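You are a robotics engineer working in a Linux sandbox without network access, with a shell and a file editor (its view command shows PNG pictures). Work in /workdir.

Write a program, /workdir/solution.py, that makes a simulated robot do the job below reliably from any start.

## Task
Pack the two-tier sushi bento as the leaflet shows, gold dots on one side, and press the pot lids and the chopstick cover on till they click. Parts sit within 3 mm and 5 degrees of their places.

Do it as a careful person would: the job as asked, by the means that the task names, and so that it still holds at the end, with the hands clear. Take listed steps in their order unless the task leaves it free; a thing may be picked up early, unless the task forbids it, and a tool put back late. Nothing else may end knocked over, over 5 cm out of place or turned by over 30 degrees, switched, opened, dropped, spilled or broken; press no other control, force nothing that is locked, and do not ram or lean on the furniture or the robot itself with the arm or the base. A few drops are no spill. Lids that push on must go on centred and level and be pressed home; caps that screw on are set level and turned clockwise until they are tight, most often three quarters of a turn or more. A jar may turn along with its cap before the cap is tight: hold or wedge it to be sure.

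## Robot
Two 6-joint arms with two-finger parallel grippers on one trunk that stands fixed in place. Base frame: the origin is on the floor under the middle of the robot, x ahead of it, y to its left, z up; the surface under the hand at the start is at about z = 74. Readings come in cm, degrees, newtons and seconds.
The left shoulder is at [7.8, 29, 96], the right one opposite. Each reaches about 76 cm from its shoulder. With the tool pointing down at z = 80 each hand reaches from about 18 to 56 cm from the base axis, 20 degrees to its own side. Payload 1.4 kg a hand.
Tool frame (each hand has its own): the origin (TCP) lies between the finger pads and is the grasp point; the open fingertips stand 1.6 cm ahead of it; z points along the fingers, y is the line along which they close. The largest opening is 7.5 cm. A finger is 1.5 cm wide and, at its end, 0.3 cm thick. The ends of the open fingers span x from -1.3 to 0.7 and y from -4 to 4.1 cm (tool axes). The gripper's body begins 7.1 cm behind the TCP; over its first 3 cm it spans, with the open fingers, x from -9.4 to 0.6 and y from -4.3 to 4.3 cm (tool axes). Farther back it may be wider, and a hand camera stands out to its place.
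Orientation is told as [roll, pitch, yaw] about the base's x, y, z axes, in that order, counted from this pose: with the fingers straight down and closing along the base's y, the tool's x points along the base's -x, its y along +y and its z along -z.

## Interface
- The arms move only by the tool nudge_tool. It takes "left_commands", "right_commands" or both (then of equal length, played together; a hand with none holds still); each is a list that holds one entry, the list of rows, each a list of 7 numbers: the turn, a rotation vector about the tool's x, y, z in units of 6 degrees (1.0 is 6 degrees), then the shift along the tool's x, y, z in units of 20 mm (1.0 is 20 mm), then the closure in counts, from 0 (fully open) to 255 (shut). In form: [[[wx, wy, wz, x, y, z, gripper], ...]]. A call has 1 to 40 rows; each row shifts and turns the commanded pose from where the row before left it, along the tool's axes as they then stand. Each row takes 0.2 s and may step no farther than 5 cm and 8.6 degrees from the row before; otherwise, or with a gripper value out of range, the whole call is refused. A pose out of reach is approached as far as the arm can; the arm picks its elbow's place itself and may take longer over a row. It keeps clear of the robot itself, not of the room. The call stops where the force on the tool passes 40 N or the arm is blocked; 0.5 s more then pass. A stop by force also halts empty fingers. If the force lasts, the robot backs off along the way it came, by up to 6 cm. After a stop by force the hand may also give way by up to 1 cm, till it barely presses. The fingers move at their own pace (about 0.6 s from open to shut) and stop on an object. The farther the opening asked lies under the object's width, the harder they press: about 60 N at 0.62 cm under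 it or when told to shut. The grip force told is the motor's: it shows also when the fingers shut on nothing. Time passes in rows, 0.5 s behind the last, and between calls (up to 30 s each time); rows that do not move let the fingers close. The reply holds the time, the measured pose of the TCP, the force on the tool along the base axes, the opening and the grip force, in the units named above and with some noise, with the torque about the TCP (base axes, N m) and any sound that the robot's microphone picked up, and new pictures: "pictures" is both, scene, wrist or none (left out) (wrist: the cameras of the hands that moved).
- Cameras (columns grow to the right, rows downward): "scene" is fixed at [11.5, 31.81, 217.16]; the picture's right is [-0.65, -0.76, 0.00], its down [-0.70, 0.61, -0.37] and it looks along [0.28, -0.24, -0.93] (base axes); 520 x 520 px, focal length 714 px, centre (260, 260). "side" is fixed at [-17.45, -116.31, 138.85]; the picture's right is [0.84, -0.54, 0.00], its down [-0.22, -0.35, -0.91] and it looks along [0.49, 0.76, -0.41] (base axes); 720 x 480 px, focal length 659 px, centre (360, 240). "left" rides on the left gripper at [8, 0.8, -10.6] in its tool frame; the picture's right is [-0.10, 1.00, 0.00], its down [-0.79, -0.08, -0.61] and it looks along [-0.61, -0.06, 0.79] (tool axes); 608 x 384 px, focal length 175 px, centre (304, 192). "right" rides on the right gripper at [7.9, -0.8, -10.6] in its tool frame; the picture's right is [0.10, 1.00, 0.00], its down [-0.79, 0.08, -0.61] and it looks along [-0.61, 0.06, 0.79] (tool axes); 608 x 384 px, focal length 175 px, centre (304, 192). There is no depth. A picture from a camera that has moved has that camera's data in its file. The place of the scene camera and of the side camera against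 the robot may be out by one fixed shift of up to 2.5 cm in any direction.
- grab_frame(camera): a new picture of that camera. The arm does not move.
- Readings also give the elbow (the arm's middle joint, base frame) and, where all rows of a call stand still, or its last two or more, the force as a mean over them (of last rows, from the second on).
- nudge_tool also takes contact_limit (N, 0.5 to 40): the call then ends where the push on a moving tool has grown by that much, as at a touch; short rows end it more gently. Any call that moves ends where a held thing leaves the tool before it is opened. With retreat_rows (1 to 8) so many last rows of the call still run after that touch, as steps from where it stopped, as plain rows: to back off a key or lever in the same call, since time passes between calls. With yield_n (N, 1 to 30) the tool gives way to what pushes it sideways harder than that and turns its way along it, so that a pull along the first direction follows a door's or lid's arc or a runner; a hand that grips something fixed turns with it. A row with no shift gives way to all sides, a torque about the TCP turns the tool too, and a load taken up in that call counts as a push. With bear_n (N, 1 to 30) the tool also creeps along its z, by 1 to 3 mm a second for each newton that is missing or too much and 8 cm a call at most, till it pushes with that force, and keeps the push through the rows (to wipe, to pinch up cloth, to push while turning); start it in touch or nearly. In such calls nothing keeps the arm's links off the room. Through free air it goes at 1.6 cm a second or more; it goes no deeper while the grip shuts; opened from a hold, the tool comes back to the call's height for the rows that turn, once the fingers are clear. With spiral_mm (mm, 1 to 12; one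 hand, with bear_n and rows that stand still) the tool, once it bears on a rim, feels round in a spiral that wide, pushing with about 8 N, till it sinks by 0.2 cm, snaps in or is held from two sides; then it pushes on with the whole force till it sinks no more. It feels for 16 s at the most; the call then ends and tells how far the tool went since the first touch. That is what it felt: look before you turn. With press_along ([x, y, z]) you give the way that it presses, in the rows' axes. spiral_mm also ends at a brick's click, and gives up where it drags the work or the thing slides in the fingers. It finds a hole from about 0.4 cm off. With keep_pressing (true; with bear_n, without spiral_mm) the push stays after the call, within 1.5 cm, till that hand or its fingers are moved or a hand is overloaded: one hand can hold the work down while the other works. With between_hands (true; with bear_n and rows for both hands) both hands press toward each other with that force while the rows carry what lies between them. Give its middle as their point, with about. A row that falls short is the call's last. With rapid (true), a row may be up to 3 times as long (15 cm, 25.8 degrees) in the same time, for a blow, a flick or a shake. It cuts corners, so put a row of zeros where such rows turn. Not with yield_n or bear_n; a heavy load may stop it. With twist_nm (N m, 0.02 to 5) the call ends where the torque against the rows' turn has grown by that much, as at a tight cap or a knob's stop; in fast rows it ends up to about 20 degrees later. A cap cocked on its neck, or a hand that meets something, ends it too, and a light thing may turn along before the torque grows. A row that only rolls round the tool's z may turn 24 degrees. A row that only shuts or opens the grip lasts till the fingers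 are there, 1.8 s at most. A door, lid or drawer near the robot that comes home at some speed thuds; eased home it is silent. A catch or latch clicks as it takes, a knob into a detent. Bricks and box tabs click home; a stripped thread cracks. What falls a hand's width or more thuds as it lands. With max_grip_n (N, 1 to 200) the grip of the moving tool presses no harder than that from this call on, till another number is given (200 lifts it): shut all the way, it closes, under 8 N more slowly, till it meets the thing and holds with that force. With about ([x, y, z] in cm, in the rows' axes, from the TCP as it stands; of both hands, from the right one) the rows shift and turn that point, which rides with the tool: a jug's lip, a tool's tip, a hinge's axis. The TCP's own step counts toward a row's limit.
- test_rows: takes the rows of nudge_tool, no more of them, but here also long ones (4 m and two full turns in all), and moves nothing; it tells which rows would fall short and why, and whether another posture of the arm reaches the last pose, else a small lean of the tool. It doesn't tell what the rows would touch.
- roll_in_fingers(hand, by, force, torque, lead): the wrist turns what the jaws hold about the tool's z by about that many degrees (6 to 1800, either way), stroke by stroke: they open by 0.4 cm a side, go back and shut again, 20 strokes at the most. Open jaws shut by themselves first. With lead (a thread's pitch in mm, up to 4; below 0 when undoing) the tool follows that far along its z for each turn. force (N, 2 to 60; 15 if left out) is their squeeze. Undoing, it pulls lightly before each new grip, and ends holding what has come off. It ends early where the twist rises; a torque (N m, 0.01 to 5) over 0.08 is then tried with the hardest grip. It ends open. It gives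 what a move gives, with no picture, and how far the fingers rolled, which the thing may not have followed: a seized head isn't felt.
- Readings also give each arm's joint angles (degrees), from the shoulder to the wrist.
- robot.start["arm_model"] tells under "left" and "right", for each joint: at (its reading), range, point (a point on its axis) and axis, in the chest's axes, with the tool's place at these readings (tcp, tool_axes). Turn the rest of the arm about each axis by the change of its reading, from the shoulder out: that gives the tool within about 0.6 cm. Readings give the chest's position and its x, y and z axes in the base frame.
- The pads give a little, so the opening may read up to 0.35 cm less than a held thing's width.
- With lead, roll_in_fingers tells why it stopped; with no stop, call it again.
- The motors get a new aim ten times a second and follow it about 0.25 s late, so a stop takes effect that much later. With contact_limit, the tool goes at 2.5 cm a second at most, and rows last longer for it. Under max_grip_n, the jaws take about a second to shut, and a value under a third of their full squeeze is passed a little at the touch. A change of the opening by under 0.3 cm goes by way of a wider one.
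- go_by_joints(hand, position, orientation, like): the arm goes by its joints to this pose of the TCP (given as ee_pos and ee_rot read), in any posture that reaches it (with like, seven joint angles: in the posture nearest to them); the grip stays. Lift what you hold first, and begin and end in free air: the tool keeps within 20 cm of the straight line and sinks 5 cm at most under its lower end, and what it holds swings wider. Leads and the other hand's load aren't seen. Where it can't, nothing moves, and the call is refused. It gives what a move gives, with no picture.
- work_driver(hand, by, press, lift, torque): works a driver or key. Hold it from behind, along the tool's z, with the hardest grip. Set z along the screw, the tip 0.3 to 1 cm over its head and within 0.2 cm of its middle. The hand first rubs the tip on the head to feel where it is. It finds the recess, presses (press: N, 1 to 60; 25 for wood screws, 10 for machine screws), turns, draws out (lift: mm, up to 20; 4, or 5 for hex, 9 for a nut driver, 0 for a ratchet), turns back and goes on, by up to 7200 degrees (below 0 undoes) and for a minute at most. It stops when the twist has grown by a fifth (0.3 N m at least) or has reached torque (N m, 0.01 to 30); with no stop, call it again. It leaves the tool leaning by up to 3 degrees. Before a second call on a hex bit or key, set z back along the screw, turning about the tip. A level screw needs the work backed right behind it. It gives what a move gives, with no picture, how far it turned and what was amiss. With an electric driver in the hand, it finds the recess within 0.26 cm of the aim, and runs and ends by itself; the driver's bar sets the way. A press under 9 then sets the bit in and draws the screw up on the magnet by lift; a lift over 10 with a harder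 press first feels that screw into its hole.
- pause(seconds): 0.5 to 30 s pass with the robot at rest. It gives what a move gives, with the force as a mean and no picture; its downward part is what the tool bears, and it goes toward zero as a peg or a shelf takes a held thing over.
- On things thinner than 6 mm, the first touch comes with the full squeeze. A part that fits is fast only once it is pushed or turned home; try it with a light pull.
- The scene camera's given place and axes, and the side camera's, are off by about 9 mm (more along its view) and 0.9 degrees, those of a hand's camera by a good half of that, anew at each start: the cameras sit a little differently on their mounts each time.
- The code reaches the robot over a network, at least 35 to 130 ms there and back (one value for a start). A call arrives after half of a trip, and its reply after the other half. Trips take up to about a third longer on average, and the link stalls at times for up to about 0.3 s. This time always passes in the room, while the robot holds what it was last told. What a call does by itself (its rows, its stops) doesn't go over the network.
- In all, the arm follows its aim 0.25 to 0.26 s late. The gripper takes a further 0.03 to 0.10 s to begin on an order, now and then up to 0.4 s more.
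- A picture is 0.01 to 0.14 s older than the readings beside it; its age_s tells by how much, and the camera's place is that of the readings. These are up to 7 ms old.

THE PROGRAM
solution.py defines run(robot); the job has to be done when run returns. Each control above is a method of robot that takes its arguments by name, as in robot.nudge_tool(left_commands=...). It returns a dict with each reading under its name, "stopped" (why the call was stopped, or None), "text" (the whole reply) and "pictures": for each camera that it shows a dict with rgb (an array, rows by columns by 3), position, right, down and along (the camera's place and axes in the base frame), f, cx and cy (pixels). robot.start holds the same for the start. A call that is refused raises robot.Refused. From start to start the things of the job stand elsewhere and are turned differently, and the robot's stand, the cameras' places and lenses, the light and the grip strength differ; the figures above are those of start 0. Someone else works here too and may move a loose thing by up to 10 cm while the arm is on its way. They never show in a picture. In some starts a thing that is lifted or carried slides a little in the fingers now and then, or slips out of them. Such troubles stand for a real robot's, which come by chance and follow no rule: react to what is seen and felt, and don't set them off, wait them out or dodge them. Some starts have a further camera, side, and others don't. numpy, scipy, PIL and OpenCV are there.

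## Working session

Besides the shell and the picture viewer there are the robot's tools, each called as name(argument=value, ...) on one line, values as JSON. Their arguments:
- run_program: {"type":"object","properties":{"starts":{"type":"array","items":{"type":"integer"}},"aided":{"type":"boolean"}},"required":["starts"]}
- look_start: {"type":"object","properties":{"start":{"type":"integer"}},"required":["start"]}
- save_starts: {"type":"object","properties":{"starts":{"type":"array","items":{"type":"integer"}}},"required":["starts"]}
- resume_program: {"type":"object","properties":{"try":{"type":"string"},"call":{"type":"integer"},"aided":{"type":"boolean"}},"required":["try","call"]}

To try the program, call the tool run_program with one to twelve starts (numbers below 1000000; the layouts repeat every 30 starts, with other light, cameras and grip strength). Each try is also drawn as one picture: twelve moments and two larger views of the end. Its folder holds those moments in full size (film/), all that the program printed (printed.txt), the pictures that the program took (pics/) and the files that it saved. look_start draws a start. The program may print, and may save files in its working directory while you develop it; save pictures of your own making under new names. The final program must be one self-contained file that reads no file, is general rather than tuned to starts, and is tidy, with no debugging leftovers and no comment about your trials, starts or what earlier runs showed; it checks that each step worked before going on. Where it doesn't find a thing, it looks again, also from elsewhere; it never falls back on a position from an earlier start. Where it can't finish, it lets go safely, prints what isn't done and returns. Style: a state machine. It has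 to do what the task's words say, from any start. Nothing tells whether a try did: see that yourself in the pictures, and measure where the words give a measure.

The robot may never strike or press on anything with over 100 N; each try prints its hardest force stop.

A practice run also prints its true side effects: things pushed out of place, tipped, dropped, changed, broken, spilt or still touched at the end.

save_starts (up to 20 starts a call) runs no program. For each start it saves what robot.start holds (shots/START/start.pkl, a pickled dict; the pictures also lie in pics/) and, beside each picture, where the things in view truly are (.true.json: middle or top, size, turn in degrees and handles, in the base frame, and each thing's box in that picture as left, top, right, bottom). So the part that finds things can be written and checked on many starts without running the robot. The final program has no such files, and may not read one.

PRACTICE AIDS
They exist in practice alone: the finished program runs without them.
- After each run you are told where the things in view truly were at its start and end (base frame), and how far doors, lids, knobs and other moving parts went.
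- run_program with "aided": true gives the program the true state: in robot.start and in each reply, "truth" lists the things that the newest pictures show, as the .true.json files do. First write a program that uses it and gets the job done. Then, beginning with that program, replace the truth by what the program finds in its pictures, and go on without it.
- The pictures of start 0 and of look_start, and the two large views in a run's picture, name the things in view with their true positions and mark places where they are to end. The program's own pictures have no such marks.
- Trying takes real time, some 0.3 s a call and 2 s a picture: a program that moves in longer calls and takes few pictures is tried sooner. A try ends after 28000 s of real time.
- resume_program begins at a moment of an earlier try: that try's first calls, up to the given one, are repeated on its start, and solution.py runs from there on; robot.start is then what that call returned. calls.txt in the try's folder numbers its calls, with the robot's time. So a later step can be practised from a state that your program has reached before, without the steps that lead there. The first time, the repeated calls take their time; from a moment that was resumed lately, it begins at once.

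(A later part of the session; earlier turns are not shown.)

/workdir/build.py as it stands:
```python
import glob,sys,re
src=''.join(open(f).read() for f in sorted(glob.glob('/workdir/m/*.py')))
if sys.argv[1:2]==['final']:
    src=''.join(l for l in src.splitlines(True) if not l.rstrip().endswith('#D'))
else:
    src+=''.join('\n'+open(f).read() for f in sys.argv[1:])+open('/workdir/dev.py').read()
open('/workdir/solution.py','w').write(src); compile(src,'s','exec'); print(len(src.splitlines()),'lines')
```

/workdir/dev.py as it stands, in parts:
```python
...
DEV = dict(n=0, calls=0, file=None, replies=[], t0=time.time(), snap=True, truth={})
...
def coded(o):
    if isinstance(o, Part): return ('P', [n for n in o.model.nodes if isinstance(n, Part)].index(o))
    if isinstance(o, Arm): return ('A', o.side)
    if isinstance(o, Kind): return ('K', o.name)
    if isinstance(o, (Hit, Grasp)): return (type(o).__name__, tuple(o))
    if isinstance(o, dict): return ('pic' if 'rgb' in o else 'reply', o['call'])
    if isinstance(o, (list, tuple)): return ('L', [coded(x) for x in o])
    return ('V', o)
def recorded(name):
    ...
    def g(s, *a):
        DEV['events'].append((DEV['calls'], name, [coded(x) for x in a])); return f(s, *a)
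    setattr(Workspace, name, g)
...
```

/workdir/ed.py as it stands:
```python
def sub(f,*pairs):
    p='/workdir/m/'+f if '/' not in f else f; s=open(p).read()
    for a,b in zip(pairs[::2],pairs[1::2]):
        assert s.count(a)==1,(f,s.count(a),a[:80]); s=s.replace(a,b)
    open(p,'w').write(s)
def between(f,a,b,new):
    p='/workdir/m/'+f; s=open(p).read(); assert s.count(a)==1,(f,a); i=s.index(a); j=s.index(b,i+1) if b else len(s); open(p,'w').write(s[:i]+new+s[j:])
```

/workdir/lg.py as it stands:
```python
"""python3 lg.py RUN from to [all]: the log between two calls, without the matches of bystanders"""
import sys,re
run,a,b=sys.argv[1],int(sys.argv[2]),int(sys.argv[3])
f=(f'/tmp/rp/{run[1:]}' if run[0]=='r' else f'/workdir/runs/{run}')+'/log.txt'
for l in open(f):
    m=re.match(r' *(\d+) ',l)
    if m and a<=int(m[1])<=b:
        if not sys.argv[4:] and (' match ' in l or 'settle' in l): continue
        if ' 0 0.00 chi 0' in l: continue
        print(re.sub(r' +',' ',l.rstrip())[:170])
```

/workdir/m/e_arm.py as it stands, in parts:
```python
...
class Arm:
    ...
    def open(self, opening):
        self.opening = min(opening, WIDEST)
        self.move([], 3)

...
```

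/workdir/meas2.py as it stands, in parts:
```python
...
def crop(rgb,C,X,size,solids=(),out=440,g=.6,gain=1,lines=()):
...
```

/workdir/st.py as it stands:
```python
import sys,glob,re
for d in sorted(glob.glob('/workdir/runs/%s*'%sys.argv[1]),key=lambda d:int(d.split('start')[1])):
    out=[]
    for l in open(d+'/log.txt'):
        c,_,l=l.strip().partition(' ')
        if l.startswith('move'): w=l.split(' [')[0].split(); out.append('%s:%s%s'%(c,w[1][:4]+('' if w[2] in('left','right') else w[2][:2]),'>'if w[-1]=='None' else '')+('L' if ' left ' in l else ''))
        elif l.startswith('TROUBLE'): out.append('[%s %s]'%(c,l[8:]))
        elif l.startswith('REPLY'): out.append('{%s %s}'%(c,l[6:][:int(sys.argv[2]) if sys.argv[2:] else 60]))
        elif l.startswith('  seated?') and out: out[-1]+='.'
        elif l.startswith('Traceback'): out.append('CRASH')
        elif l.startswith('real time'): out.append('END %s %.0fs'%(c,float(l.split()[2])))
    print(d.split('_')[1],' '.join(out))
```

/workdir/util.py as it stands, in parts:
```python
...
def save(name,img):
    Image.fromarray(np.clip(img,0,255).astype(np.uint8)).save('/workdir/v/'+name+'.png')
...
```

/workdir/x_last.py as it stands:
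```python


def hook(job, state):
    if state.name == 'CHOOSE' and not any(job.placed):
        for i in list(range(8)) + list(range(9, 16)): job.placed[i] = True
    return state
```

```bash
cd /workdir && sed -i "s|p='/workdir/m/'+f if '/' not in f else f|p='/workdir/m/'+f.removesuffix('.py')+'.py' if '/' not in f else f|; s|p='/workdir/m/'+f; s=open|p='/workdir/m/'+f.removesuffix('.py')+'.py'; s=open|" ed.py && PYTHONPATH=. python /tmp/e1.py && cat rp.py && cat >> x_last.py <<'E'
PATIENCE = 3
E
python build.py x_last.py && python -c "import solution"
```

```text
"""replay: python3 rp.py RUN [upto]"""
import glob,sys,os,pickle,numpy as np
from PIL import Image
src=''.join(open(f).read() for f in sorted(glob.glob('/workdir/m/*.py')))+'\n'+open('/workdir/dev.py').read()
exec(compile(src,'all','exec'))
def recording(run):
    d='/workdir/runs/'+run; L=pickle.load(open(d+'/replies.pkl','rb')); E=pickle.load(open(d+'/events.pkl','rb'))
    R={}; files={c:sorted(glob.glob(f'{d}/pics/*_{c}.png'),key=lambda f:int(os.path.basename(f).split('_')[0])) for c in('scene','left','right','side')}
    for n,a,o in L:
        R[o['call']]=o
        for c,p in o['pictures'].items(): p['file']=files[c].pop(0)
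    return R,E
def loaded(p):
    return dict(p,rgb=np.array(Image.open(p['file']))[...,:3])
def replay(run,upto=99999,snaps=False,each=None):
    R,E=recording(run); out='/tmp/rp/'+run; os.makedirs(out,exist_ok=True); os.chdir(out)
    for f in glob.glob('s*.jpg'): os.remove(f)
    DEV.update(n=0,calls=0,file=open('log.txt','w'),snap=snaps,truth={})
    class Rb: start=dict(R[0],pictures={c:loaded(p) for c,p in R[0]['pictures'].items()})
    Arm.open=Arm.rise=Workspace.lift=lambda *a:None
    sp=Workspace(Rb); now=0; arms={a.side:a for a in sp.arms}
    def dec(t):
        k,v=t
        if k=='P': return [n for n in sp.model.nodes if isinstance(n,Part)][v]
        if k=='A': return arms[v]
        if k=='K': return ALL_KINDS[v]
        if k=='L': return [dec(x) for x in v]
        if k=='pic': return loaded(next(iter(R[v]['pictures'].values())))
        if k=='reply': return R[v]
        if k=='V': return v
        return globals()[k](*v)
    A={o['call']:a for n,a,o in pickle.load(open(f'/workdir/runs/{run}/replies.pkl','rb'))}
    for call,name,args in E:
        if call>upto: break
        while now<call:
            now+=1; o=R[now]
            for s in arms:
                if s+'_commands' in A[now]: arms[s].take(o)
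            if o.get('truth'): DEV['truth']=o['truth']['things'] if isinstance(o['truth'],dict) else o['truth']
            if 'scene' in o['pictures']: sp.scene=View(loaded(o['pictures']['scene']),sp.overhead_gain,sp.overhead.world())
        DEV['calls']=call; a=[dec(x) for x in args]
        if each: each(sp,call,name,a,'before')
        try: r=getattr(sp,name)(*a)
        except Trouble as t: log('TROUBLE',t); r=None
        if each: each(sp,call,name,a,r)
    os.chdir('/workdir'); return sp
if __name__=='__main__': replay(sys.argv[1],int(sys.argv[2]) if sys.argv[2:] else 99999,1)
2209 lines
```

```bash
cd /workdir && PYTHONPATH=. python - <<'E'
from ed import *
sub('/workdir/dev.py', '''        DEV['events'].append((DEV['calls'], name, [coded(x) for x in a])); return f(s, *a)''',
'''        if name != 'drop' or sys._getframe(1).f_code.co_name != 'let_go': DEV['events'].append((DEV['calls'], name, [coded(x) for x in a]))
        return f(s, *a)''')
E
python build.py x_last.py && python -c "import solution"
```

```text
2210 lines
```

run_program(starts=[3,17,8,22,5], aided=true)

```text
start 3: the program ran to its end; ended at 646 s after 404 calls; force stops 0; side effects: none; picture: runs/021_start3/film.png
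truly, at the start (base frame, cm): black bento tier middle [49.1, -21.3, 76.1], turned -95.0 degrees; red bento tier middle [56.7, -47.8, 76.4], turned -83.0 degrees; bento divider middle [30.4, 17.7, 75.9], turned -87.0 degrees; bento divider middle [33.5, 17.9, 75.9], turned -87.0 degrees; bento divider middle [36.7, 18.1, 75.9], turned -87.0 degrees; carrot maki middle [59.3, -2.1, 75.9], turned -13.0 degrees; carrot maki middle [44.2, 21.1, 75.6], turned 0.0 degrees; avocado maki middle [30.8, -7.4, 75.3], turned -135.0 degrees; avocado maki middle [29.9, 5.7, 75.3], turned 92.0 degrees; cabbage maki middle [53.2, -3.4, 75.9], turned -134.0 degrees; cabbage maki middle [56.2, 27.8, 75.3], turned -78.0 degrees; rice paper roll middle [43.4, -0.6, 75.5], turned 177.0 degrees; rice ball middle [46.6, 11.5, 75.9], turned 179.0 degrees; peanut sauce pot middle [31.7, -59.0, 75.1], turned 1.0 degrees; chilli sauce pot middle [44.5, -62.9, 75.1], turned 96.0 degrees; bento lid middle [38.8, -44.4, 75.2], turned -83.0 degrees
truly, at the end (base frame, cm): black bento tier middle [49.2, -21.3, 76.1], turned -95.0 degrees; red bento tier middle [49.3, -21.4, 80.0], turned -95.0 degrees; bento divider middle [30.4, 17.7, 75.9], turned -87.0 degrees; bento divider middle [33.5, 17.9, 75.9], turned -87.0 degrees; bento divider middle [36.7, 18.1, 75.9], turned -87.0 degrees; carrot maki middle [59.3, -2.1, 75.9], turned -13.0 degrees; carrot maki middle [44.2, 21.1, 75.6], turned 0.0 degrees; avocado maki middle [30.8, -7.4, 75.3], turned -135.0 degrees; avocado maki middle [29.9, 5.7, 75.3], turned 92.0 degrees; cabbage maki middle [53.2, -3.4, 75.9], turned -134.0 degrees; cabbage maki middle [56.2, 27.8, 75.3], turned -78.0 degrees; rice paper roll middle [43.4, -0.6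, 75.5], turned 177.0 degrees; rice ball middle [46.6, 11.5, 75.9], turned 179.0 degrees; peanut sauce pot middle [31.7, -59.0, 75.1], turned 1.0 degrees; chilli sauce pot middle [44.5, -62.9, 75.1], turned 96.0 degrees; bento lid middle [49.3, -21.5, 83.0], turned 85.0 degrees
Not done: chopstick, chopstick, chopstick cover
Because the chopstick does not stay in its place

start 17: the program ran to its end; ended at 618 s after 376 calls; force stops 0; side effects: none; picture: runs/021_start17/film.png
truly, at the start (base frame, cm): black bento tier middle [47.3, -31.7, 76.1], turned -94.0 degrees; red bento tier middle [65.7, -62.1, 76.4], turned 95.0 degrees; bento divider middle [31.4, 3.2, 75.9], turned -63.0 degrees; bento divider middle [34.2, 4.7, 75.9], turned -63.0 degrees; bento divider middle [37.1, 6.1, 75.9], turned -63.0 degrees; carrot maki middle [72.3, 3.4, 75.3], turned -16.0 degrees; carrot maki middle [41.5, -5.8, 75.6], turned -80.0 degrees; avocado maki middle [60.7, 2.5, 75.9], turned 104.0 degrees; avocado maki middle [68.9, 13.3, 75.3], turned -148.0 degrees; cabbage maki middle [54.8, 3.7, 75.9], turned 175.0 degrees; cabbage maki middle [44.9, 11.4, 75.6], turned -144.0 degrees; rice paper roll middle [63.0, -9.2, 75.9], turned -39.0 degrees; rice ball middle [40.1, -14.3, 75.8], turned 116.0 degrees; peanut sauce pot middle [32.4, -69.6, 75.1], turned 15.0 degrees; chilli sauce pot middle [32.7, -77.2, 75.1], turned -156.0 degrees; bento lid middle [39.5, -54.0, 75.2], turned -90.0 degrees
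truly, at the end (base frame, cm): black bento tier middle [47.3, -31.7, 76.1], turned -94.0 degrees; red bento tier middle [47.2, -31.7, 80.0], turned -94.0 degrees; bento divider middle [31.4, 3.2, 75.9], turned -63.0 degrees; bento divider middle [34.2, 4.7, 75.9], turned -63.0 degrees; bento divider middle [37.1, 6.1, 75.9], turned -63.0 degrees; carrot maki middle [72.3, 3.4, 75.3], turned -16.0 degrees; carrot maki middle [41.5, -5.8, 75.6], turned -80.0 degrees; avocado maki middle [60.7, 2.5, 75.9], turned 104.0 degrees; avocado maki middle [68.9, 13.3, 75.3], turned -148.0 degrees; cabbage maki middle [54.8, 3.7, 75.9], turned 175.0 degrees; cabbage maki middle [44.9, 11.4, 75.6], turned -144.0 degrees; rice paper roll middle [63.0, -9.2, 75.9], turned -39.0 degrees; rice ball middle [40.1, -14.3, 75.8], turned 116.0 degrees; peanut sauce pot middle [32.4, -69.6, 75.1], turned 15.0 degrees; chilli sauce pot middle [32.7, -77.2, 75.1], turned -156.0 degrees; bento lid middle [47.2, -31.7, 83.0], turned -94.0 degrees

start 8: the program ran to its end; ended at 1057 s after 731 calls; force stops 0; side effects: none; picture: runs/021_start8/film.png
truly, at the start (base frame, cm): black bento tier middle [42.3, -10.9, 76.1], turned -88.0 degrees; red bento tier middle [55.5, -37.6, 76.4], turned -92.0 degrees; bento divider middle [30.0, 31.1, 75.9], turned -97.0 degrees; bento divider middle [33.2, 30.7, 75.9], turned -97.0 degrees; bento divider middle [36.4, 30.3, 75.9], turned -97.0 degrees; carrot maki middle [31.0, 4.1, 75.6], turned 170.0 degrees; carrot maki middle [37.8, 6.1, 75.3], turned 64.0 degrees; avocado maki middle [45.6, 30.1, 75.9], turned -76.0 degrees; avocado maki middle [62.0, 32.7, 75.3], turned 49.0 degrees; cabbage maki middle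 [32.7, 12.8, 75.8], turned 170.0 degrees; cabbage maki middle [50.5, 3.6, 75.7], turned 73.0 degrees; rice paper roll middle [59.0, 6.6, 75.6], turned 20.0 degrees; rice ball middle [68.0, 18.8, 75.3], turned -15.0 degrees; peanut sauce pot middle [28.9, -54.8, 75.1], turned -45.0 degrees; chilli sauce pot middle [55.3, -56.9, 75.1], turned -132.0 degrees; bento lid middle [34.4, -34.8, 75.2], turned -83.0 degrees
truly, at the end (base frame, cm): black bento tier middle [42.4, -10.8, 76.1], turned -88.0 degrees; red bento tier middle [42.5, -10.7, 80.0], turned -88.0 degrees; bento divider middle [30.0, 31.1, 75.9], turned -97.0 degrees; bento divider middle [33.2, 30.7, 75.9], turned -97.0 degrees; bento divider middle [36.4, 30.3, 75.9], turned -97.0 degrees; carrot maki middle [31.0, 4.1, 75.6], turned 170.0 degrees; carrot maki middle [37.8, 6.1, 75.3], turned 64.0 degrees; avocado maki middle [45.6, 30.1, 75.9], turned -76.0 degrees; avocado maki middle [62.0, 32.7, 75.3], turned 49.0 degrees; cabbage maki middle [32.7, 12.8, 75.8], turned 170.0 degrees; cabbage maki middle [50.5, 3.6, 75.7], turned 73.0 degrees; rice paper roll middle [59.0, 6.6, 75.6], turned 20.0 degrees; rice ball middle [68.0, 18.8, 75.3], turned -15.0 degrees; peanut sauce pot middle [28.9, -54.8, 75.1], turned -45.0 degrees; chilli sauce pot middle [55.3, -56.9, 75.1], turned -132.0 degrees; bento lid middle [42.4, -10.7, 83.0], turned 92.0 degrees
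Not done: chopstick, chopstick cover
Because the chopstick does not go in

start 22: the program ran to its end; ended at 569 s after 366 calls; force stops 0; side effects: none; picture: runs/021_start22/film.png
truly, at the start (base frame, cm): black bento tier middle [41.0, -10.5, 76.1], turned -93.0 degrees; red bento tier middle [51.9, -33.8, 76.4], turned -98.0 degrees; bento divider middle [25.6, 25.3, 75.9], turned -101.0 degrees; bento divider middle [28.7, 24.7, 75.9], turned -101.0 degrees; bento divider middle [31.9, 24.1, 75.9], turned -101.0 degrees; carrot maki middle [59.8, 8.1, 75.3], turned -122.0 degrees; carrot maki middle [64.4, 32.8, 75.3], turned -94.0 degrees; avocado maki middle [41.6, 38.4, 75.3], turned -164.0 degrees; avocado maki middle [38.6, 18.8, 75.3], turned 111.0 degrees; cabbage maki middle [40.7, 4.6, 75.7], turned 13.0 degrees; cabbage maki middle [55.7, 17.7, 75.9], turned -146.0 degrees; rice paper roll middle [49.0, 7.5, 76.1], turned -90.0 degrees; rice ball middle [28.0, 10.3, 75.6], turned 50.0 degrees; peanut sauce pot middle [28.1, -61.7, 75.1], turned 180.0 degrees; chilli sauce pot middle [37.7, -59.5, 75.1], turned 135.0 degrees; bento lid middle [35.1, -38.3, 75.2], turned -93.0 degrees
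truly, at the end (base frame, cm): black bento tier middle [41.0, -10.5, 76.1], turned -93.0 degrees; red bento tier middle [41.1, -10.5, 80.0], turned -93.0 degrees; bento divider middle [25.6, 25.3, 75.9], turned -101.0 degrees; bento divider middle [28.7, 24.7, 75.9], turned -101.0 degrees; bento divider middle [31.9, 24.1, 75.9], turned -101.0 degrees; carrot maki middle [59.8, 8.1, 75.3], turned -122.0 degrees; carrot maki middle [64.4, 32.8, 75.3], turned -94.0 degrees; avocado maki middle [41.6, 38.4, 75.3], turned -164.0 degrees; avocado maki middle [38.6, 18.8, 75.3], turned 111.0 degrees; cabbage maki middle [40.7, 4.6, 75.7], turned 13.0 degrees; cabbage maki middle [55.7, 17.7, 75.9], turned -146.0 degrees; rice paper roll middle [49.0, 7.5, 76.1], turned -90.0 degrees; rice ball middle [28.0, 10.3, 75.6], turned 50.0 degrees; peanut sauce pot middle [28.1, -61.7, 75.1], turned 180.0 degrees; chilli sauce pot middle [37.7, -59.5, 75.1], turned 135.0 degrees; bento lid middle [41.2, -10.6, 83.0], turned 87.0 degrees
Not done: chopstick, chopstick, chopstick cover
Because the chopstick does not stay in its place

start 5: the program ran to its end; ended at 813 s after 512 calls; force stops 0; side effects: none; picture: runs/021_start5/film.png
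truly, at the start (base frame, cm): black bento tier middle [42.8, -25.1, 76.1], turned -91.0 degrees; red bento tier middle [51.9, -48.6, 76.4], turned -97.0 degrees; bento divider middle [26.6, 12.3, 75.9], turned -108.0 degrees; bento divider middle [29.6, 11.3, 75.9], turned -108.0 degrees; bento divider middle [32.7, 10.3, 75.9], turned -108.0 degrees; carrot maki middle [24.4, -12.2, 75.3], turned 117.0 degrees; carrot maki middle [42.7, 8.2, 75.9], turned 100.0 degrees; avocado maki middle [58.4, -10.3, 75.3], turned -57.0 degrees; avocado maki middle [54.4, 6.7, 75.9], turned -175.0 degrees; cabbage maki middle [63.6, 4.7, 75.3], turned 71.0 degrees; cabbage maki middle [48.9, 22.7, 75.3], turned 172.0 degrees; rice paper roll middle [50.1, -7.8, 76.1], turned -95.0 degrees; rice ball middle [34.5, -1.5, 75.8], turned -139.0 degrees; peanut sauce pot middle [67.4, -56.7, 75.1], turned 61.0 degrees; chilli sauce pot middle [53.1, -68.1, 75.1], turned 42.0 degrees; bento lid middle [31.7, -52.6, 75.2], turned -103.0 degrees
truly, at the end (base frame, cm): black bento tier middle [42.8, -25.1, 76.1], turned -91.0 degrees; red bento tier middle [42.7, -25.0, 80.0], turned -91.0 degrees; bento divider middle [26.6, 12.3, 75.9], turned -108.0 degrees; bento divider middle [29.6, 11.3, 75.9], turned -108.0 degrees; bento divider middle [32.7, 10.3, 75.9], turned -108.0 degrees; carrot maki middle [24.4, -12.2, 75.3], turned 117.0 degrees; carrot maki middle [42.7, 8.2, 75.9], turned 100.0 degrees; avocado maki middle [58.4, -10.3, 75.3], turned -57.0 degrees; avocado maki middle [54.4, 6.7, 75.9], turned -175.0 degrees; cabbage maki middle [63.6, 4.7, 75.3], turned 71.0 degrees; cabbage maki middle [48.9, 22.7, 75.3], turned 172.0 degrees; rice paper roll middle [50.1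, -7.8, 76.1], turned -95.0 degrees; rice ball middle [34.5, -1.5, 75.8], turned -139.0 degrees; peanut sauce pot middle [67.4, -56.7, 75.1], turned 61.0 degrees; chilli sauce pot middle [53.1, -68.1, 75.1], turned 42.0 degrees; bento lid middle [42.7, -25.1, 83.0], turned -91.0 degrees
```

```bash
cd /workdir; python st.py 021 | cut -c1-700; python lg.py 021_start3 150 260 all | grep -v "match\|settle\|descend\|TRUTH\|route" | cut -c1-170 | head -70
```

```text
start3 42:redti. 103:lid.. 174:chop. 217:chop.. 273:chop. 312:chop. 350:chop.. [403 the chopstick does not stay in its place] END 404 604s
start5 42:redti. 93:lid. 147:chop {169 None [] {'right hand out of reach, approached as far as the } [169 the right arm stopped: right hand out of reach, approached as far as the arm can] 179:chop...... [312 the chopstick does not go in]. 338:chop. 386:chop. 429:chopco. {493 None [] {'heard': 'snap'}} END 512 760s
start8 46:redti. 101:lid. 149:chop. 192:chop. 230:chop. 272:chop...... [393 the chopstick does not go in]...... [496 the chopstick does not go in]...... [580 the chopstick does not go in] 596:chop...... [717 the chopstick does not go in] END 731 971s
start17 45:redti. 116:lid. 173:chop. 220:chop. 262:chop. 312:chopco {367 None [] {'heard': 'snap'}}. END 376 579s
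start22 44:redti. 103:lid. 159:chop. 203:chop. 247:chop. 285:chop. 326:chop. [365 the chopstick does not stay in its place] END 366 547s
 150 snap 39 ['lid', 'red tier'] [True, True]
 150 seated? [0. 0.] [-0.06 0.05 0.36 0.71 0.37 -0.19] 0
 153 snap 40 ['lid', 'red tier'] [True, True]
 153 align 1.10: 0.06 1.37 1.2
 164 snap 41 ['lid', 'red tier'] [True, True]
 164 seated? [0. 0.] [-0.05 0.02 0.54 0.72 0.43 -0.12] 0
 164 STATE RELEASE 20 lid real 300
 168 STATE CHECK 20 lid real 304
 169 swing right 19 [10.5 43.37 46.99 78.06 1.1 -3.43] lead [ 0.17 0.1 -0.21]
 170 snap 42 ['red tier', 'lid'] [True, True]
 170 CHECK lid [-0.06 0.04 0.29 0.92 0.58 0.28]
 170 flat [-0.04 0.06] 0.08 0.6
 170 STATE CHOOSE 20 lid real 307
 170 STATE LOCATE 20 chopstick real 307
 171 swing right 14 [ 17.82 6.92 118.01 31.06 0.77 -3.68] lead [-0.18 -0.09 -0.57]
 172 snap 43 ['chopstick'] [True]
 173 swing right 12 [13.12 42.89 50.03 86.93 0.79 -3.72] lead [ 0.02 -0.11 -0.41]
 174 snap 44 ['chopstick'] [True]
 174 STATE PLAN 20 chopstick real 316
 174 move chopstick right 1.3 lid [ -0.45 -0. 1.55 7.81 -0. 178.9 ]
 174 STATE APPROACH 20 chopstick real 316
 175 swing right 21 [ 22.56 22.51 102.71 52.84 5.54 61.79] lead [-0.24 -0.11 -0.41]
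 176 snap 45 ['chopstick'] [True]
 185 snap 46 ['chopstick'] [True]
 189 STATE GRASP 20 chopstick real 330
 190 snap 47 ['chopstick'] [True]
 194 width 0.6 0.6 25.1 [ 0.02 0.02 0.07 -0.03 0.05 0.07]
 196 snap 48 ['chopstick'] [True]
 196 in hand [-0.04 0.03 -0.05 -0. 0.27 -0.26]
 196 STATE CARRY 20 chopstick real 338
 198 swing right 16 [13.81 45.09 49.7 83.09 5.83 67.2 ] lead [-0.08 0.15 -0.63]
 198 STATE SET_DOWN 20 chopstick real 343
 199 snap 49 ['chopstick', 'lid'] [np.True_, True]
 199 align 1.70: 0.06 3.57 0.6
 203 snap 50 ['chopstick', 'lid'] [np.True_, True]
 203 align 1.70: 0.00 1.65 0.2
 210 snap 51 ['chopstick', 'lid'] [True, True]
 210 seated? [0. 0.] [ 0.08 -0.01 0.42 -0.2 0.17 -0.08] 0
 210 STATE RELEASE 20 chopstick real 358
 213 STATE CHECK 20 chopstick real 362
 214 swing right 19 [10.05 50.16 37.59 80.38 0.93 -3.18] lead [ 0.02 -0.09 -0.44]
 215 snap 52 ['lid', 'chopstick'] [True, True]
 215 CHECK chopstick [ 0.03 -0.03 0.35 1.47 0.58 -0.01]
 215 STATE CHOOSE 20 chopstick real 367
 215 STATE LOCATE 20 chopstick real 367
 216 swing right 9 [10.05 50.16 38.09 80.07 1. -3.38] lead [ 0.07 -0.06 -0.3 ]
 217 snap 53 ['chopstick'] [True]
 217 STATE PLAN 20 chopstick real 372
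 217 move chopstick right 1.3 lid [ -0.45 -0. 1.55 7.81 -0. 178.9 ]
 217 STATE APPROACH 20 chopstick real 372
 218 swing right 19 [14.28 41.89 55.12 78.47 4.91 66.41] lead [ 0. 0.08 -0.28]
 219 snap 54 ['chopstick'] [True]
 225 snap 55 ['chopstick'] [True]
 229 STATE GRASP 20 chopstick real 394
 230 snap 56 ['chopstick'] [True]
 233 width 0.57 0.6 24.0 [ 0.04 0.02 0.04 -0.19 -0. 0.23]
 236 snap 57 ['chopstick'] [True]
 236 in hand [-0.13 -0.01 -0.09 -0.21 0.73 -0.03]
 236 STATE CARRY 20 chopstick real 410
 237 swing right 9 [13.78 44.99 50.28 82.19 5.88 66.69] lead [-0.13 0.01 -0.45]
 237 STATE SET_DOWN 20 chopstick real 414
 238 snap 58 ['chopstick', 'lid'] [np.True_, True]
 238 align 1.70: 0.15 3.44 0.7
 243 snap 59 ['chopstick', 'lid'] [np.True_, True]
 243 align 1.70: 0.06 1.60 0.4
 250 snap 60 ['chopstick', 'lid'] [np.True_, True]
 250 seated? [0. 0.] [ 0.06 -0.11 0.63 -0.2 -0.1 -0.03] 0
 253 snap 61 ['chopstick', 'lid'] [np.True_, True]
 253 align 1.70: 0.16 2.05 0.2
 258 snap 62 ['chopstick', 'lid'] [np.True_, True]
```

```bash
cd /workdir && for s in 3 5 8 17 22; do echo == $s; awk '/STATE PLAN 20 lid/{f=1} f' runs/021_start$s/log.txt | grep -h "seated?\|CHECK [a-z]\|flat\|TRUTH lid.*rel\|in hand\|push\|pressed\|before press" | cut -c1-120 | awk '/TRUTH/{t=$0;next} {if(t&&/seated|flat/&&n<3){print t;n++};t="";print}' | head -32; done
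```

```text
== 3
 121 in hand [-0.05  0.02 -0.02  0.3   0.36  0.25]
 150     TRUTH lid [-0.21 -0.03  0.32] yaw 1.1 lean 0.9/1 rel [-0.07  0.05  0.31]
 150   seated? [0. 0.] [-0.06  0.05  0.36  0.71  0.37 -0.19] 0
 164     TRUTH lid [-0.17  0.04  0.29] yaw 0.1 lean 0.9/1 rel [0.11 0.14 0.29]
 164   seated? [0. 0.] [-0.05  0.02  0.54  0.72  0.43 -0.12] 0
 170 CHECK lid [-0.06  0.04  0.29  0.92  0.58  0.28]
 170   flat [-0.04  0.06] 0.08 0.6
 196 in hand [-0.04  0.03 -0.05 -0.    0.27 -0.26]
 210   seated? [0. 0.] [ 0.08 -0.01  0.42 -0.2   0.17 -0.08] 0
 215 CHECK chopstick [ 0.03 -0.03  0.35  1.47  0.58 -0.01]
 236 in hand [-0.13 -0.01 -0.09 -0.21  0.73 -0.03]
 250   seated? [0. 0.] [ 0.06 -0.11  0.63 -0.2  -0.1  -0.03] 0
 265   seated? [0. 0.] [ 0.05  0.08  0.46  0.01 -0.13  0.02] 0
 271 CHECK chopstick [-0.01  0.05  0.37  2.15  0.43  0.09]
 289 in hand [-0.09 -0.   -0.18 -0.3   0.76 -0.01]
 304   seated? [0. 0.] [-0.02  0.09  0.36  0.66  0.05 -0.  ] 0
 310 CHECK chopstick [-0.05  0.06  0.35  3.32  0.32  0.  ]
 328 in hand [ 0.03  0.   -0.14  0.01  0.05  0.02]
 342   seated? [0. 0.] [ 0.28  0.04  0.4  -0.26  0.85 -0.14] 0
 348 CHECK chopstick [ 0.28 -0.09  0.57  2.58  1.12  0.26]
 367 in hand [-0.2  -0.01 -0.1  -0.23  1.93 -0.18]
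 382   seated? [0. 0.] [ 0.08 -0.01  0.62 -0.34 -0.81  0.03] 0
 398   seated? [0. 0.] [ 0.02 -0.03  0.55 -0.13 -0.8  -0.02] 0
 403 CHECK chopstick [-0.06 -0.05  0.41  2.74  0.13 -0.13]
== 5
 113 in hand [-0.04 -0.01 -0.12  0.02 -0.19  0.01]
 139     TRUTH lid [-0.16 -0.2   0.17] yaw 0.7 lean 0.1/0 rel [ 0.06 -0.04  0.17]
 139   seated? [0. 0.] [-0.04 -0.06  0.12 -0.03  0.02 -0.02] 0
 145 CHECK lid [-0.   -0.07  0.22 -0.12 -0.43  0.01]
 145   flat [0.01 0.14] 0.14 0.3
 198 in hand [ 0.07  0.02  0.03 -0.13  0.53 -0.15]
 215   seated? [0. 0.] [ 0.   -0.05  0.92 -0.22  1.06  0.03] 0
 239   seated? [0. 0.] [-0.02 -0.05  1.05 -0.2   0.85 -0.06] 0
 255   seated? [0.  0.2] [-0.04  0.13  1.12 -0.18  0.8   0.12] 0
 279   seated? [ 0.  -0.2] [-0.03 -0.28  1.53 -0.25  0.09  0.01] 0
 296   seated? [0.  0.4] [ 0.07  0.29  1.5  -0.34 -0.1   0.09] 0
 310   seated? [ 0.  -0.4] [ 0.04 -0.51  1.51 -0.52 -0.1   0.08] 0
 331   seated? [0. 0.] [ 0.06 -0.02  0.58  0.03 -0.43 -0.06] 0
 336 CHECK chopstick [-0.06  0.01  0.36 -1.56  0.97 -0.34]
 354 in hand [-0.09 -0.   -0.15 -0.11  1.13 -0.15]
 378   seated? [0. 0.] [-0.03 -0.06  0.23 -0.29 -0.09  0.09] 0
 384 CHECK chopstick [-0.01 -0.05  0.26 -4.76 -0.46  0.35]
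 384   flat [-0.03 -0.08] 0.08 0.3
 399 in hand [-0.03  0.01 -0.08 -0.03  0.43  0.11]
 417   seated? [0. 0.] [-0.02 -0.01  0.28 -0.3  -0.04  0.15] 0
 423 CHECK chopstick [-0.04  0.04  0.27 -2.84  0.55 -0.21]
 423   flat [-0.14 -0.02] 0.14 0.1
 425 CHECK chopstick [-0.14 -0.07  0.06 -0.1   0.03  0.1 ]
 425   flat [-0.14 -0.08] 0.16 0.1
 427 CHECK chopstick [ 0.07 -0.07  0.07 -0.07  0.19  0.19]
 427   flat [ 0.07 -0.08] 0.10 0.3
 445 in hand [-0.03  0.03  0.19  1.77 -0.19  0.62]
 474     push 4 [-0.05  0.17  0.05] [1.9, 0.0, 3.7] [0.02, 0.09, 0.0] 0
 475     push 7 [-0.07  0.19  0.01] [0.9, -0.4, 5.4] [0.09, 0.16, -0.02] 0
 476     push 10 [-0.08  0.2  -0.04] [0.3, 0.5, 9.1] [0.04, 0.17, -0.02] 0
 478   seated? [0. 0.] [ 0.08  0.01  0.26 -1.18  0.44  0.25] 0
 484 before press [ 0.06 -0.08  0.15 -0.1   0.27  0.16]
== 8
 117 in hand [ 0.03  0.   -0.02 -0.    0.11 -0.  ]
 141     TRUTH lid [ 0.18 -0.05  0.14] yaw 0.0 lean 0.3/0 rel [0.07 0.14 0.13]
 141   seated? [0. 0.] [-0.04  0.17  0.18  0.45 -0.12  0.21] 0
 147 CHECK lid [-0.01  0.18  0.17  0.4   0.24  0.02]
 147   flat [0.01 0.17] 0.17 0.2
 167 in hand [-0.16  0.05 -0.07  0.12 -0.1  -0.18]
 184   seated? [0. 0.] [0.04 0.06 0.41 0.2  0.01 0.09] 0
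 190 CHECK chopstick [-0.05  0.04  0.31  1.36 -0.03 -0.21]
 208 in hand [-0.1   0.   -0.05  0.   -0.09  0.02]
 222   seated? [0. 0.] [-0.    0.07  0.26  0.18  0.07 -0.18] 0
 228 CHECK chopstick [-0.09  0.03  0.3   2.19  0.44 -0.13]
 246 in hand [-0.02  0.01 -0.02 -0.4   0.11  0.04]
 264   seated? [0. 0.] [ 0.03  0.11  0.27 -0.07 -0.15  0.12] 0
 270 CHECK chopstick [-0.05  0.08  0.27  2.54  0.37  0.18]
 270   flat [-0.02  0.12] 0.12 0.7
 286 in hand [-0.01 -0.01 -0.1   0.02 -0.02  0.03]
 300   seated? [0. 0.] [-0.03  0.02  0.72  0.46  0.56 -0.42] 0
 322   seated? [0. 0.] [-0.09  0.06  0.73  0.15  0.01 -0.05] 0
 339   seated? [0.  0.2] [-0.04  0.23  1.28  0.12  0.58 -0.17] 0
 355   seated? [ 0.  -0.2] [-0.04 -0.17  0.75 -0.01  0.09 -0.04] 0
 373   seated? [0.  0.4] [ 0.    0.4   1.31 -0.31  0.12 -0.02] 0
 391   seated? [ 0.  -0.4] [-0.05 -0.39  1.28  0.06  0.09  0.03] 0
 421   seated? [0. 0.] [-0.01  0.06  0.8   0.11  0.11 -0.11] 0
 435   seated? [0. 0.] [-0.04  0.04  0.87  0.47  0.67 -0.08] 0
 452   seated? [0.  0.2] [-0.02  0.19  1.44  0.35 -0.08  0.45] 0
 473   seated? [ 0.  -0.2] [-0.11 -0.16  1.16  0.4   0.48 -0.08] 0
 482   seated? [0.  0.4] [-0.18  0.39  1.87 -0.01 -0.44  0.09] 0
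 494   seated? [ 0.  -0.4] [-0.11 -0.4   1.99  0.2  -0.31 -0.04] 0
 513   seated? [0. 0.] [ 0.03 -0.32  2.18 -0.48 -0.49 -0.53] 0
 534   seated? [0. 0.] [-0.09 -0.05  1.83  0.14 -0.3  -0.  ] 0
 546   seated? [0.  0.2] [-0.1   0.01  1.92 -0.05 -0.28 -0.42] 0
 557   seated? [ 0.  -0.2] [-0.06 -0.17  1.99  0.03 -0.32  0.01] 0
== 17
 132 in hand [ 0.06 -0.03 -0.1   0.08 -0.29 -0.11]
 163     TRUTH lid [ 0.11 -0.35  0.18] yaw -0.8 lean 0.3/0 rel [0.08 0.04 0.19]
 163   seated? [0. 0.] [ 0.06  0.08  0.14  0.41  0.16 -0.  ] 0
 169 CHECK lid [-0.04  0.06  0.17  0.07  0.21 -0.06]
 169   flat [-0.07  0.12] 0.13 0.2
 196 in hand [-0.11 -0.   -0.08  0.02  0.28 -0.15]
 212   seated? [0. 0.] [ 0.09 -0.03  0.41 -0.11  0.05 -0.1 ] 0
 218 CHECK chopstick [ 0.03 -0.04  0.35  0.68  0.62 -0.13]
 236 in hand [-0.1  -0.    0.09 -0.21  0.54  0.03]
 254   seated? [0. 0.] [-0.01  0.09  0.31  0.86  0.06  0.01] 0
 260 CHECK chopstick [-0.04 -0.16  0.3   3.55  0.66  0.22]
 260   flat [-0.08 -0.09] 0.12 0.2
 275 in hand [-0.02 -0.   -0.06  0.01  0.2   0.02]
 297   seated? [0. 0.] [-0.06 -0.04  0.27  0.14  0.06  0.  ] 0
 303 CHECK chopstick [-0.1  -0.13  0.27  1.97  0.49  0.06]
 303   flat [-0.13 -0.05] 0.14 0.2
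 305 CHECK chopstick [-0.13 -0.05  0.05  0.11  0.21 -0.03]
 305   flat [-0.14 -0.04] 0.15 0.1
 307 CHECK chopstick [-0.   -0.08  0.07  0.21  0.34  0.04]
 307   flat [-0.   -0.07] 0.07 0.3
 337 in hand [-0.19  0.04 -0.01  1.94  0.53 -0.18]
 365     push 4 [ 0.06  0.07 -0.06] [1.0, -0.6, 7.1] [0.08, 0.14, -0.01] 0
 366     push 7 [ 0.01  0.07 -0.11] [-0.2, 0.1, 8.9] [0.04, 0.17, -0.02] 0
 367     push 10 [-0.45  0.23 -1.6 ] [2.2, -0.5, 5.6] [0.09, 0.17, -0.07] 1
 369   seated? [0. 0.] [0.05 0.09 0.06 1.1  0.69 0.15] 1
 375 CHECK chopstick cover [ 0.05 -0.04  0.06 -0.44  0.35 -0.12]
 375   flat [-0.04  0.04] 0.06 0.3
== 22
 117 in hand [-0.13  0.06 -0.14  0.58 -0.11  0.34]
 149     TRUTH lid [ 0.19 -0.07  0.13] yaw -0.6 lean 0.4/0 rel [ 0.06 -0.    0.13]
 149   seated? [0. 0.] [-0.01  0.17  0.18  0.33 -0.08 -0.13] 0
 155 CHECK lid [-0.01  0.1   0.19  0.3   0.41  0.11]
 155   flat [0.01 0.08] 0.08 0.2
 177 in hand [-0.12  0.02 -0.14  0.02 -0.15 -0.15]
 195   seated? [0. 0.] [-0.03  0.08  0.33  0.2   0.09  0.03] 0
 201 CHECK chopstick [ 0.12 -0.04  0.52  1.41  0.31 -0.04]
 220 in hand [-0.23 -0.   -0.01  0.07  1.21 -0.13]
 240   seated? [0. 0.] [-0.    0.05  0.52  0.1  -0.    0.02] 0
 245 CHECK chopstick [-0.1   0.05  0.4   0.9   0.22  0.05]
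 264 in hand [ 0.07  0.   -0.09 -0.05  0.54 -0.09]
 278   seated? [0. 0.] [-0.06  0.07  0.49 -0.18  2.05 -0.06] 0
 283 CHECK chopstick [-0.08  0.02  0.36  2.23  0.6   0.18]
 303 in hand [-0.1  -0.   -0.02 -0.13  0.34 -0.12]
 318   seated? [0. 0.] [-0.02  0.02  0.45  0.16  0.36 -0.05] 0
 324 CHECK chopstick [-0.08  0.02  0.36  1.45  0.36  0.13]
 347 in hand [ 0.   -0.01  0.   -0.11  0.44 -0.2 ]
 359   seated? [0. 0.] [ 0.05  0.02  0.38  0.25  0.12 -0.02] 0
 365 CHECK chopstick [ 0.14 -0.08  0.48  2.62  0.23 -0.1 ]
```

```bash
cd /workdir && python lg.py 021_start8 286 323 all | grep -v "settle\|TRUTH\|route" | cut -c1-150 | head -60; grep -n "snap" runs/021_start8/log.txt | awk '$2>=264 && $2<=323' | cut -c1-80
```

```text
 286 match chopstick 68 0.77 chi 0 blur 1.8 [-0.03 0.01 -0.01 -0.14 -0.12 -0.21]
 286 match black tier 19 1.00 chi 0 blur 1.7 [ 0.05 0.04 0.05 0.04 -0. -0.02]
 286 match lid 20 0.69 chi 0 blur 0.9 [ 0.01 0.01 -0.01 -0.05 0.02 -0.06]
 286 match red tier 76 0.97 chi 0 blur 0.7 [ 0.01 -0.02 0.02 0.02 0. -0.06]
 286 snap 73 ['chopstick'] [np.True_]
 286 in hand [-0.01 -0.01 -0.1 0.02 -0.02 0.03]
 286 STATE CARRY 20 chopstick real 463
 288 swing right 36 [ 21.63 27.74 80.48 70.08 4.06 -110.19] lead [-0.15 -0.21 -0.27]
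 288 STATE SET_DOWN 20 chopstick real 469
 289 match chopstick 67 0.79 chi 0 blur 1.8 [-0. -0.02 0.03 0.24 0.24 -0.19]
 289 match lid 128 0.96 chi 0 blur 2.1 [ 0.04 -0.02 -0.01 -0.12 0.06 -0.22]
 289 match red tier 8 0.21 chi 1 blur 0.6 [ 0.03 0.05 -0.01 0.03 -0.03 -0.19]
 289 match chopstick cover 90 0.94 chi 0 blur 0.5 [-0.01 0.01 -0.03 0.04 -0.05 -0.06]
 289 match chopstick 70 0.91 chi 1 blur 0.5 [-0.02 0.02 0.01 -0.02 -0.13 -0.11]
 289 snap 74 ['chopstick', 'lid'] [np.True_, True]
 289 align 1.70: 0.28 3.27 0.9
 291 descend 2.63 aside 0.04 lead 0.24 [0.0, 1.0, -0.8]
 292 descend 2.06 aside 0.13 lead 0.27 [0.1, 0.4, 0.4]
 293 descend 1.60 aside 0.05 lead 0.17 [-0.8, 0.8, 0.4]
 294 match chopstick 66 0.79 chi 0 blur 1.8 [ 0.01 -0.02 0.03 0.21 0.18 -0.2 ]
 294 match lid 125 0.95 chi 0 blur 2.2 [-0. -0.05 -0.01 -0.11 0.03 0.01]
 294 match chopstick cover 89 0.93 chi 0 blur 0.5 [-0.02 0. -0.01 0.01 -0.01 -0.01]
 294 match chopstick 76 0.85 chi 1 blur 0.5 [-0.01 0.02 0.01 -0.01 -0.06 -0.05]
 294 snap 75 ['chopstick', 'lid'] [np.True_, True]
 294 align 1.70: 0.04 1.60 0.2
 295 descend 1.32 aside 0.08 lead 0.20 [0.9, -0.1, 0.2]
 296 descend 1.06 aside 0.04 lead 0.24 [-0.7, -0.2, -0.5]
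 297 descend 0.72 aside 0.03 lead 0.50 [0.8, 0.2, 1.6]
 298 descend 0.65 aside 0.06 lead 1.03 [-0.7, -0.4, 5.7]
 300 match chopstick 67 0.79 chi 0 blur 1.8 [ 0.02 -0.02 0.03 0.25 0.35 -0.34]
 300 match lid 123 0.94 chi 0 blur 2.0 [-0.01 -0.02 0. -0.07 0.09 -0.01]
 300 match chopstick cover 85 0.94 chi 0 blur 0.5 [-0.01 0.01 -0.01 0.02 0.01 0.03]
 300 match chopstick 75 0.83 chi 0 blur 0.5 [-0.01 0.01 0.01 -0. -0.03 -0.01]
 300 snap 76 ['chopstick', 'lid'] [True, True]
 300 seated? [0. 0.] [-0.03 0.02 0.72 0.46 0.56 -0.42] 0
 303 match chopstick 66 0.79 chi 0 blur 1.7 [-0. 0. 0.05 0.17 0.23 0.1 ]
 303 match lid 126 0.96 chi 0 blur 1.9 [-0. -0.01 -0. -0.03 0. -0.06]
 303 match chopstick cover 92 0.96 chi 0 blur 0.5 [-0.02 -0.01 0. -0. -0.01 -0.01]
 303 match chopstick 74 0.87 chi 0 blur 0.5 [-0.01 0.01 0. 0. -0.04 -0. ]
 303 snap 77 ['chopstick', 'lid'] [np.True_, True]
 303 align 1.70: 0.05 2.10 0.4
 304 descend 2.05 aside 0.08 lead -0.15 [0.5, 0.2, -0.2]
 305 descend 1.82 aside 0.09 lead -0.04 [-2.5, -1.3, -0.5]
 307 match chopstick 66 0.79 chi 0 blur 1.7 [0.01 0. 0.05 0.17 0.26 0.05]
 307 match lid 125 0.97 chi 0 blur 1.9 [-0.07 -0.05 0. -0.05 0.07 0.1 ]
 307 match chopstick cover 89 0.96 chi 0 blur 0.5 [ 0. 0. -0.02 0.02 -0.01 0.03]
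 307 match chopstick 76 0.87 chi 1 blur 0.5 [-0.02 0.01 0. 0. -0.09 -0.01]
 307 snap 78 ['chopstick', 'lid'] [np.True_, True]
 307 align 1.70: 0.09 1.70 0.3
 315 descend 1.67 aside 0.08 lead -0.13 [-0.4, 0.0, 0.7]
 316 descend 1.47 aside 0.06 lead -0.03 [-1.0, -0.1, -0.4]
 317 descend 1.40 aside 0.07 lead 0.20 [-0.1, -0.1, 1.0]
 318 descend 0.97 aside 0.09 lead 0.07 [-0.6, -0.7, -0.6]
 319 descend 0.79 aside 0.04 lead 0.49 [-0.3, -0.4, 0.8]
 320 descend 0.69 aside 0.13 lead 0.99 [-0.8, -1.7, 6.3]
 322 match chopstick 66 0.79 chi 0 blur 1.7 [ 0. -0. 0.05 0.19 0.37 -0.09]
 322 match lid 123 0.95 chi 0 blur 2.3 [-0.05 -0.04 -0.01 -0.06 0.06 0.09]
 322 match chopstick cover 87 0.95 chi 0 blur 0.5 [-0.01 -0. -0. -0. 0.01 0.04]
 322 match chopstick 75 0.79 chi 0 blur 0.5 [-0.01 0. 0. 0.01 -0.05 0. ]
 322 snap 79 ['chopstick', 'lid'] [np.True_, True]
763: 264   snap 67 ['chopstick', 'lid'] [np.True_, True]
776: 270   snap 68 ['lid', 'chopstick'] [True, True]
790: 272   snap 69 ['chopstick'] [True]
801: 274   snap 70 ['chopstick'] [True]
813: 280   snap 71 ['chopstick'] [True]
823: 283   snap 72 ['chopstick'] [True]
831: 286   snap 73 ['chopstick'] [np.True_]
843: 289   snap 74 ['chopstick', 'lid'] [np.True_, True]
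858: 294   snap 75 ['chopstick', 'lid'] [np.True_, True]
871: 300   snap 76 ['chopstick', 'lid'] [True, True]
880: 303   snap 77 ['chopstick', 'lid'] [np.True_, True]
893: 307   snap 78 ['chopstick', 'lid'] [np.True_, True]
915: 322   snap 79 ['chopstick', 'lid'] [np.True_, True]
```

```bash
cd /workdir && python - <<'E'
from PIL import Image
W=Image.new('RGB',(1600,1300))
for i,(r,n,box) in enumerate([('8',68,(350,150,850,550)),('8',76,(400,0,900,500)),('3',52,(350,150,850,550)),('3',51,(400,0,900,500))]):
    im=Image.open(f'/workdir/runs/021_start{r}/s{n:03d}.jpg').crop(box); im=im.resize((int(im.width*1.55),int(im.height*1.3)),Image.LANCZOS); W.paste(im,(800*(i%2),650*(i//2)))
W.save('v/a.png')
E
```

```text
(no output)
```

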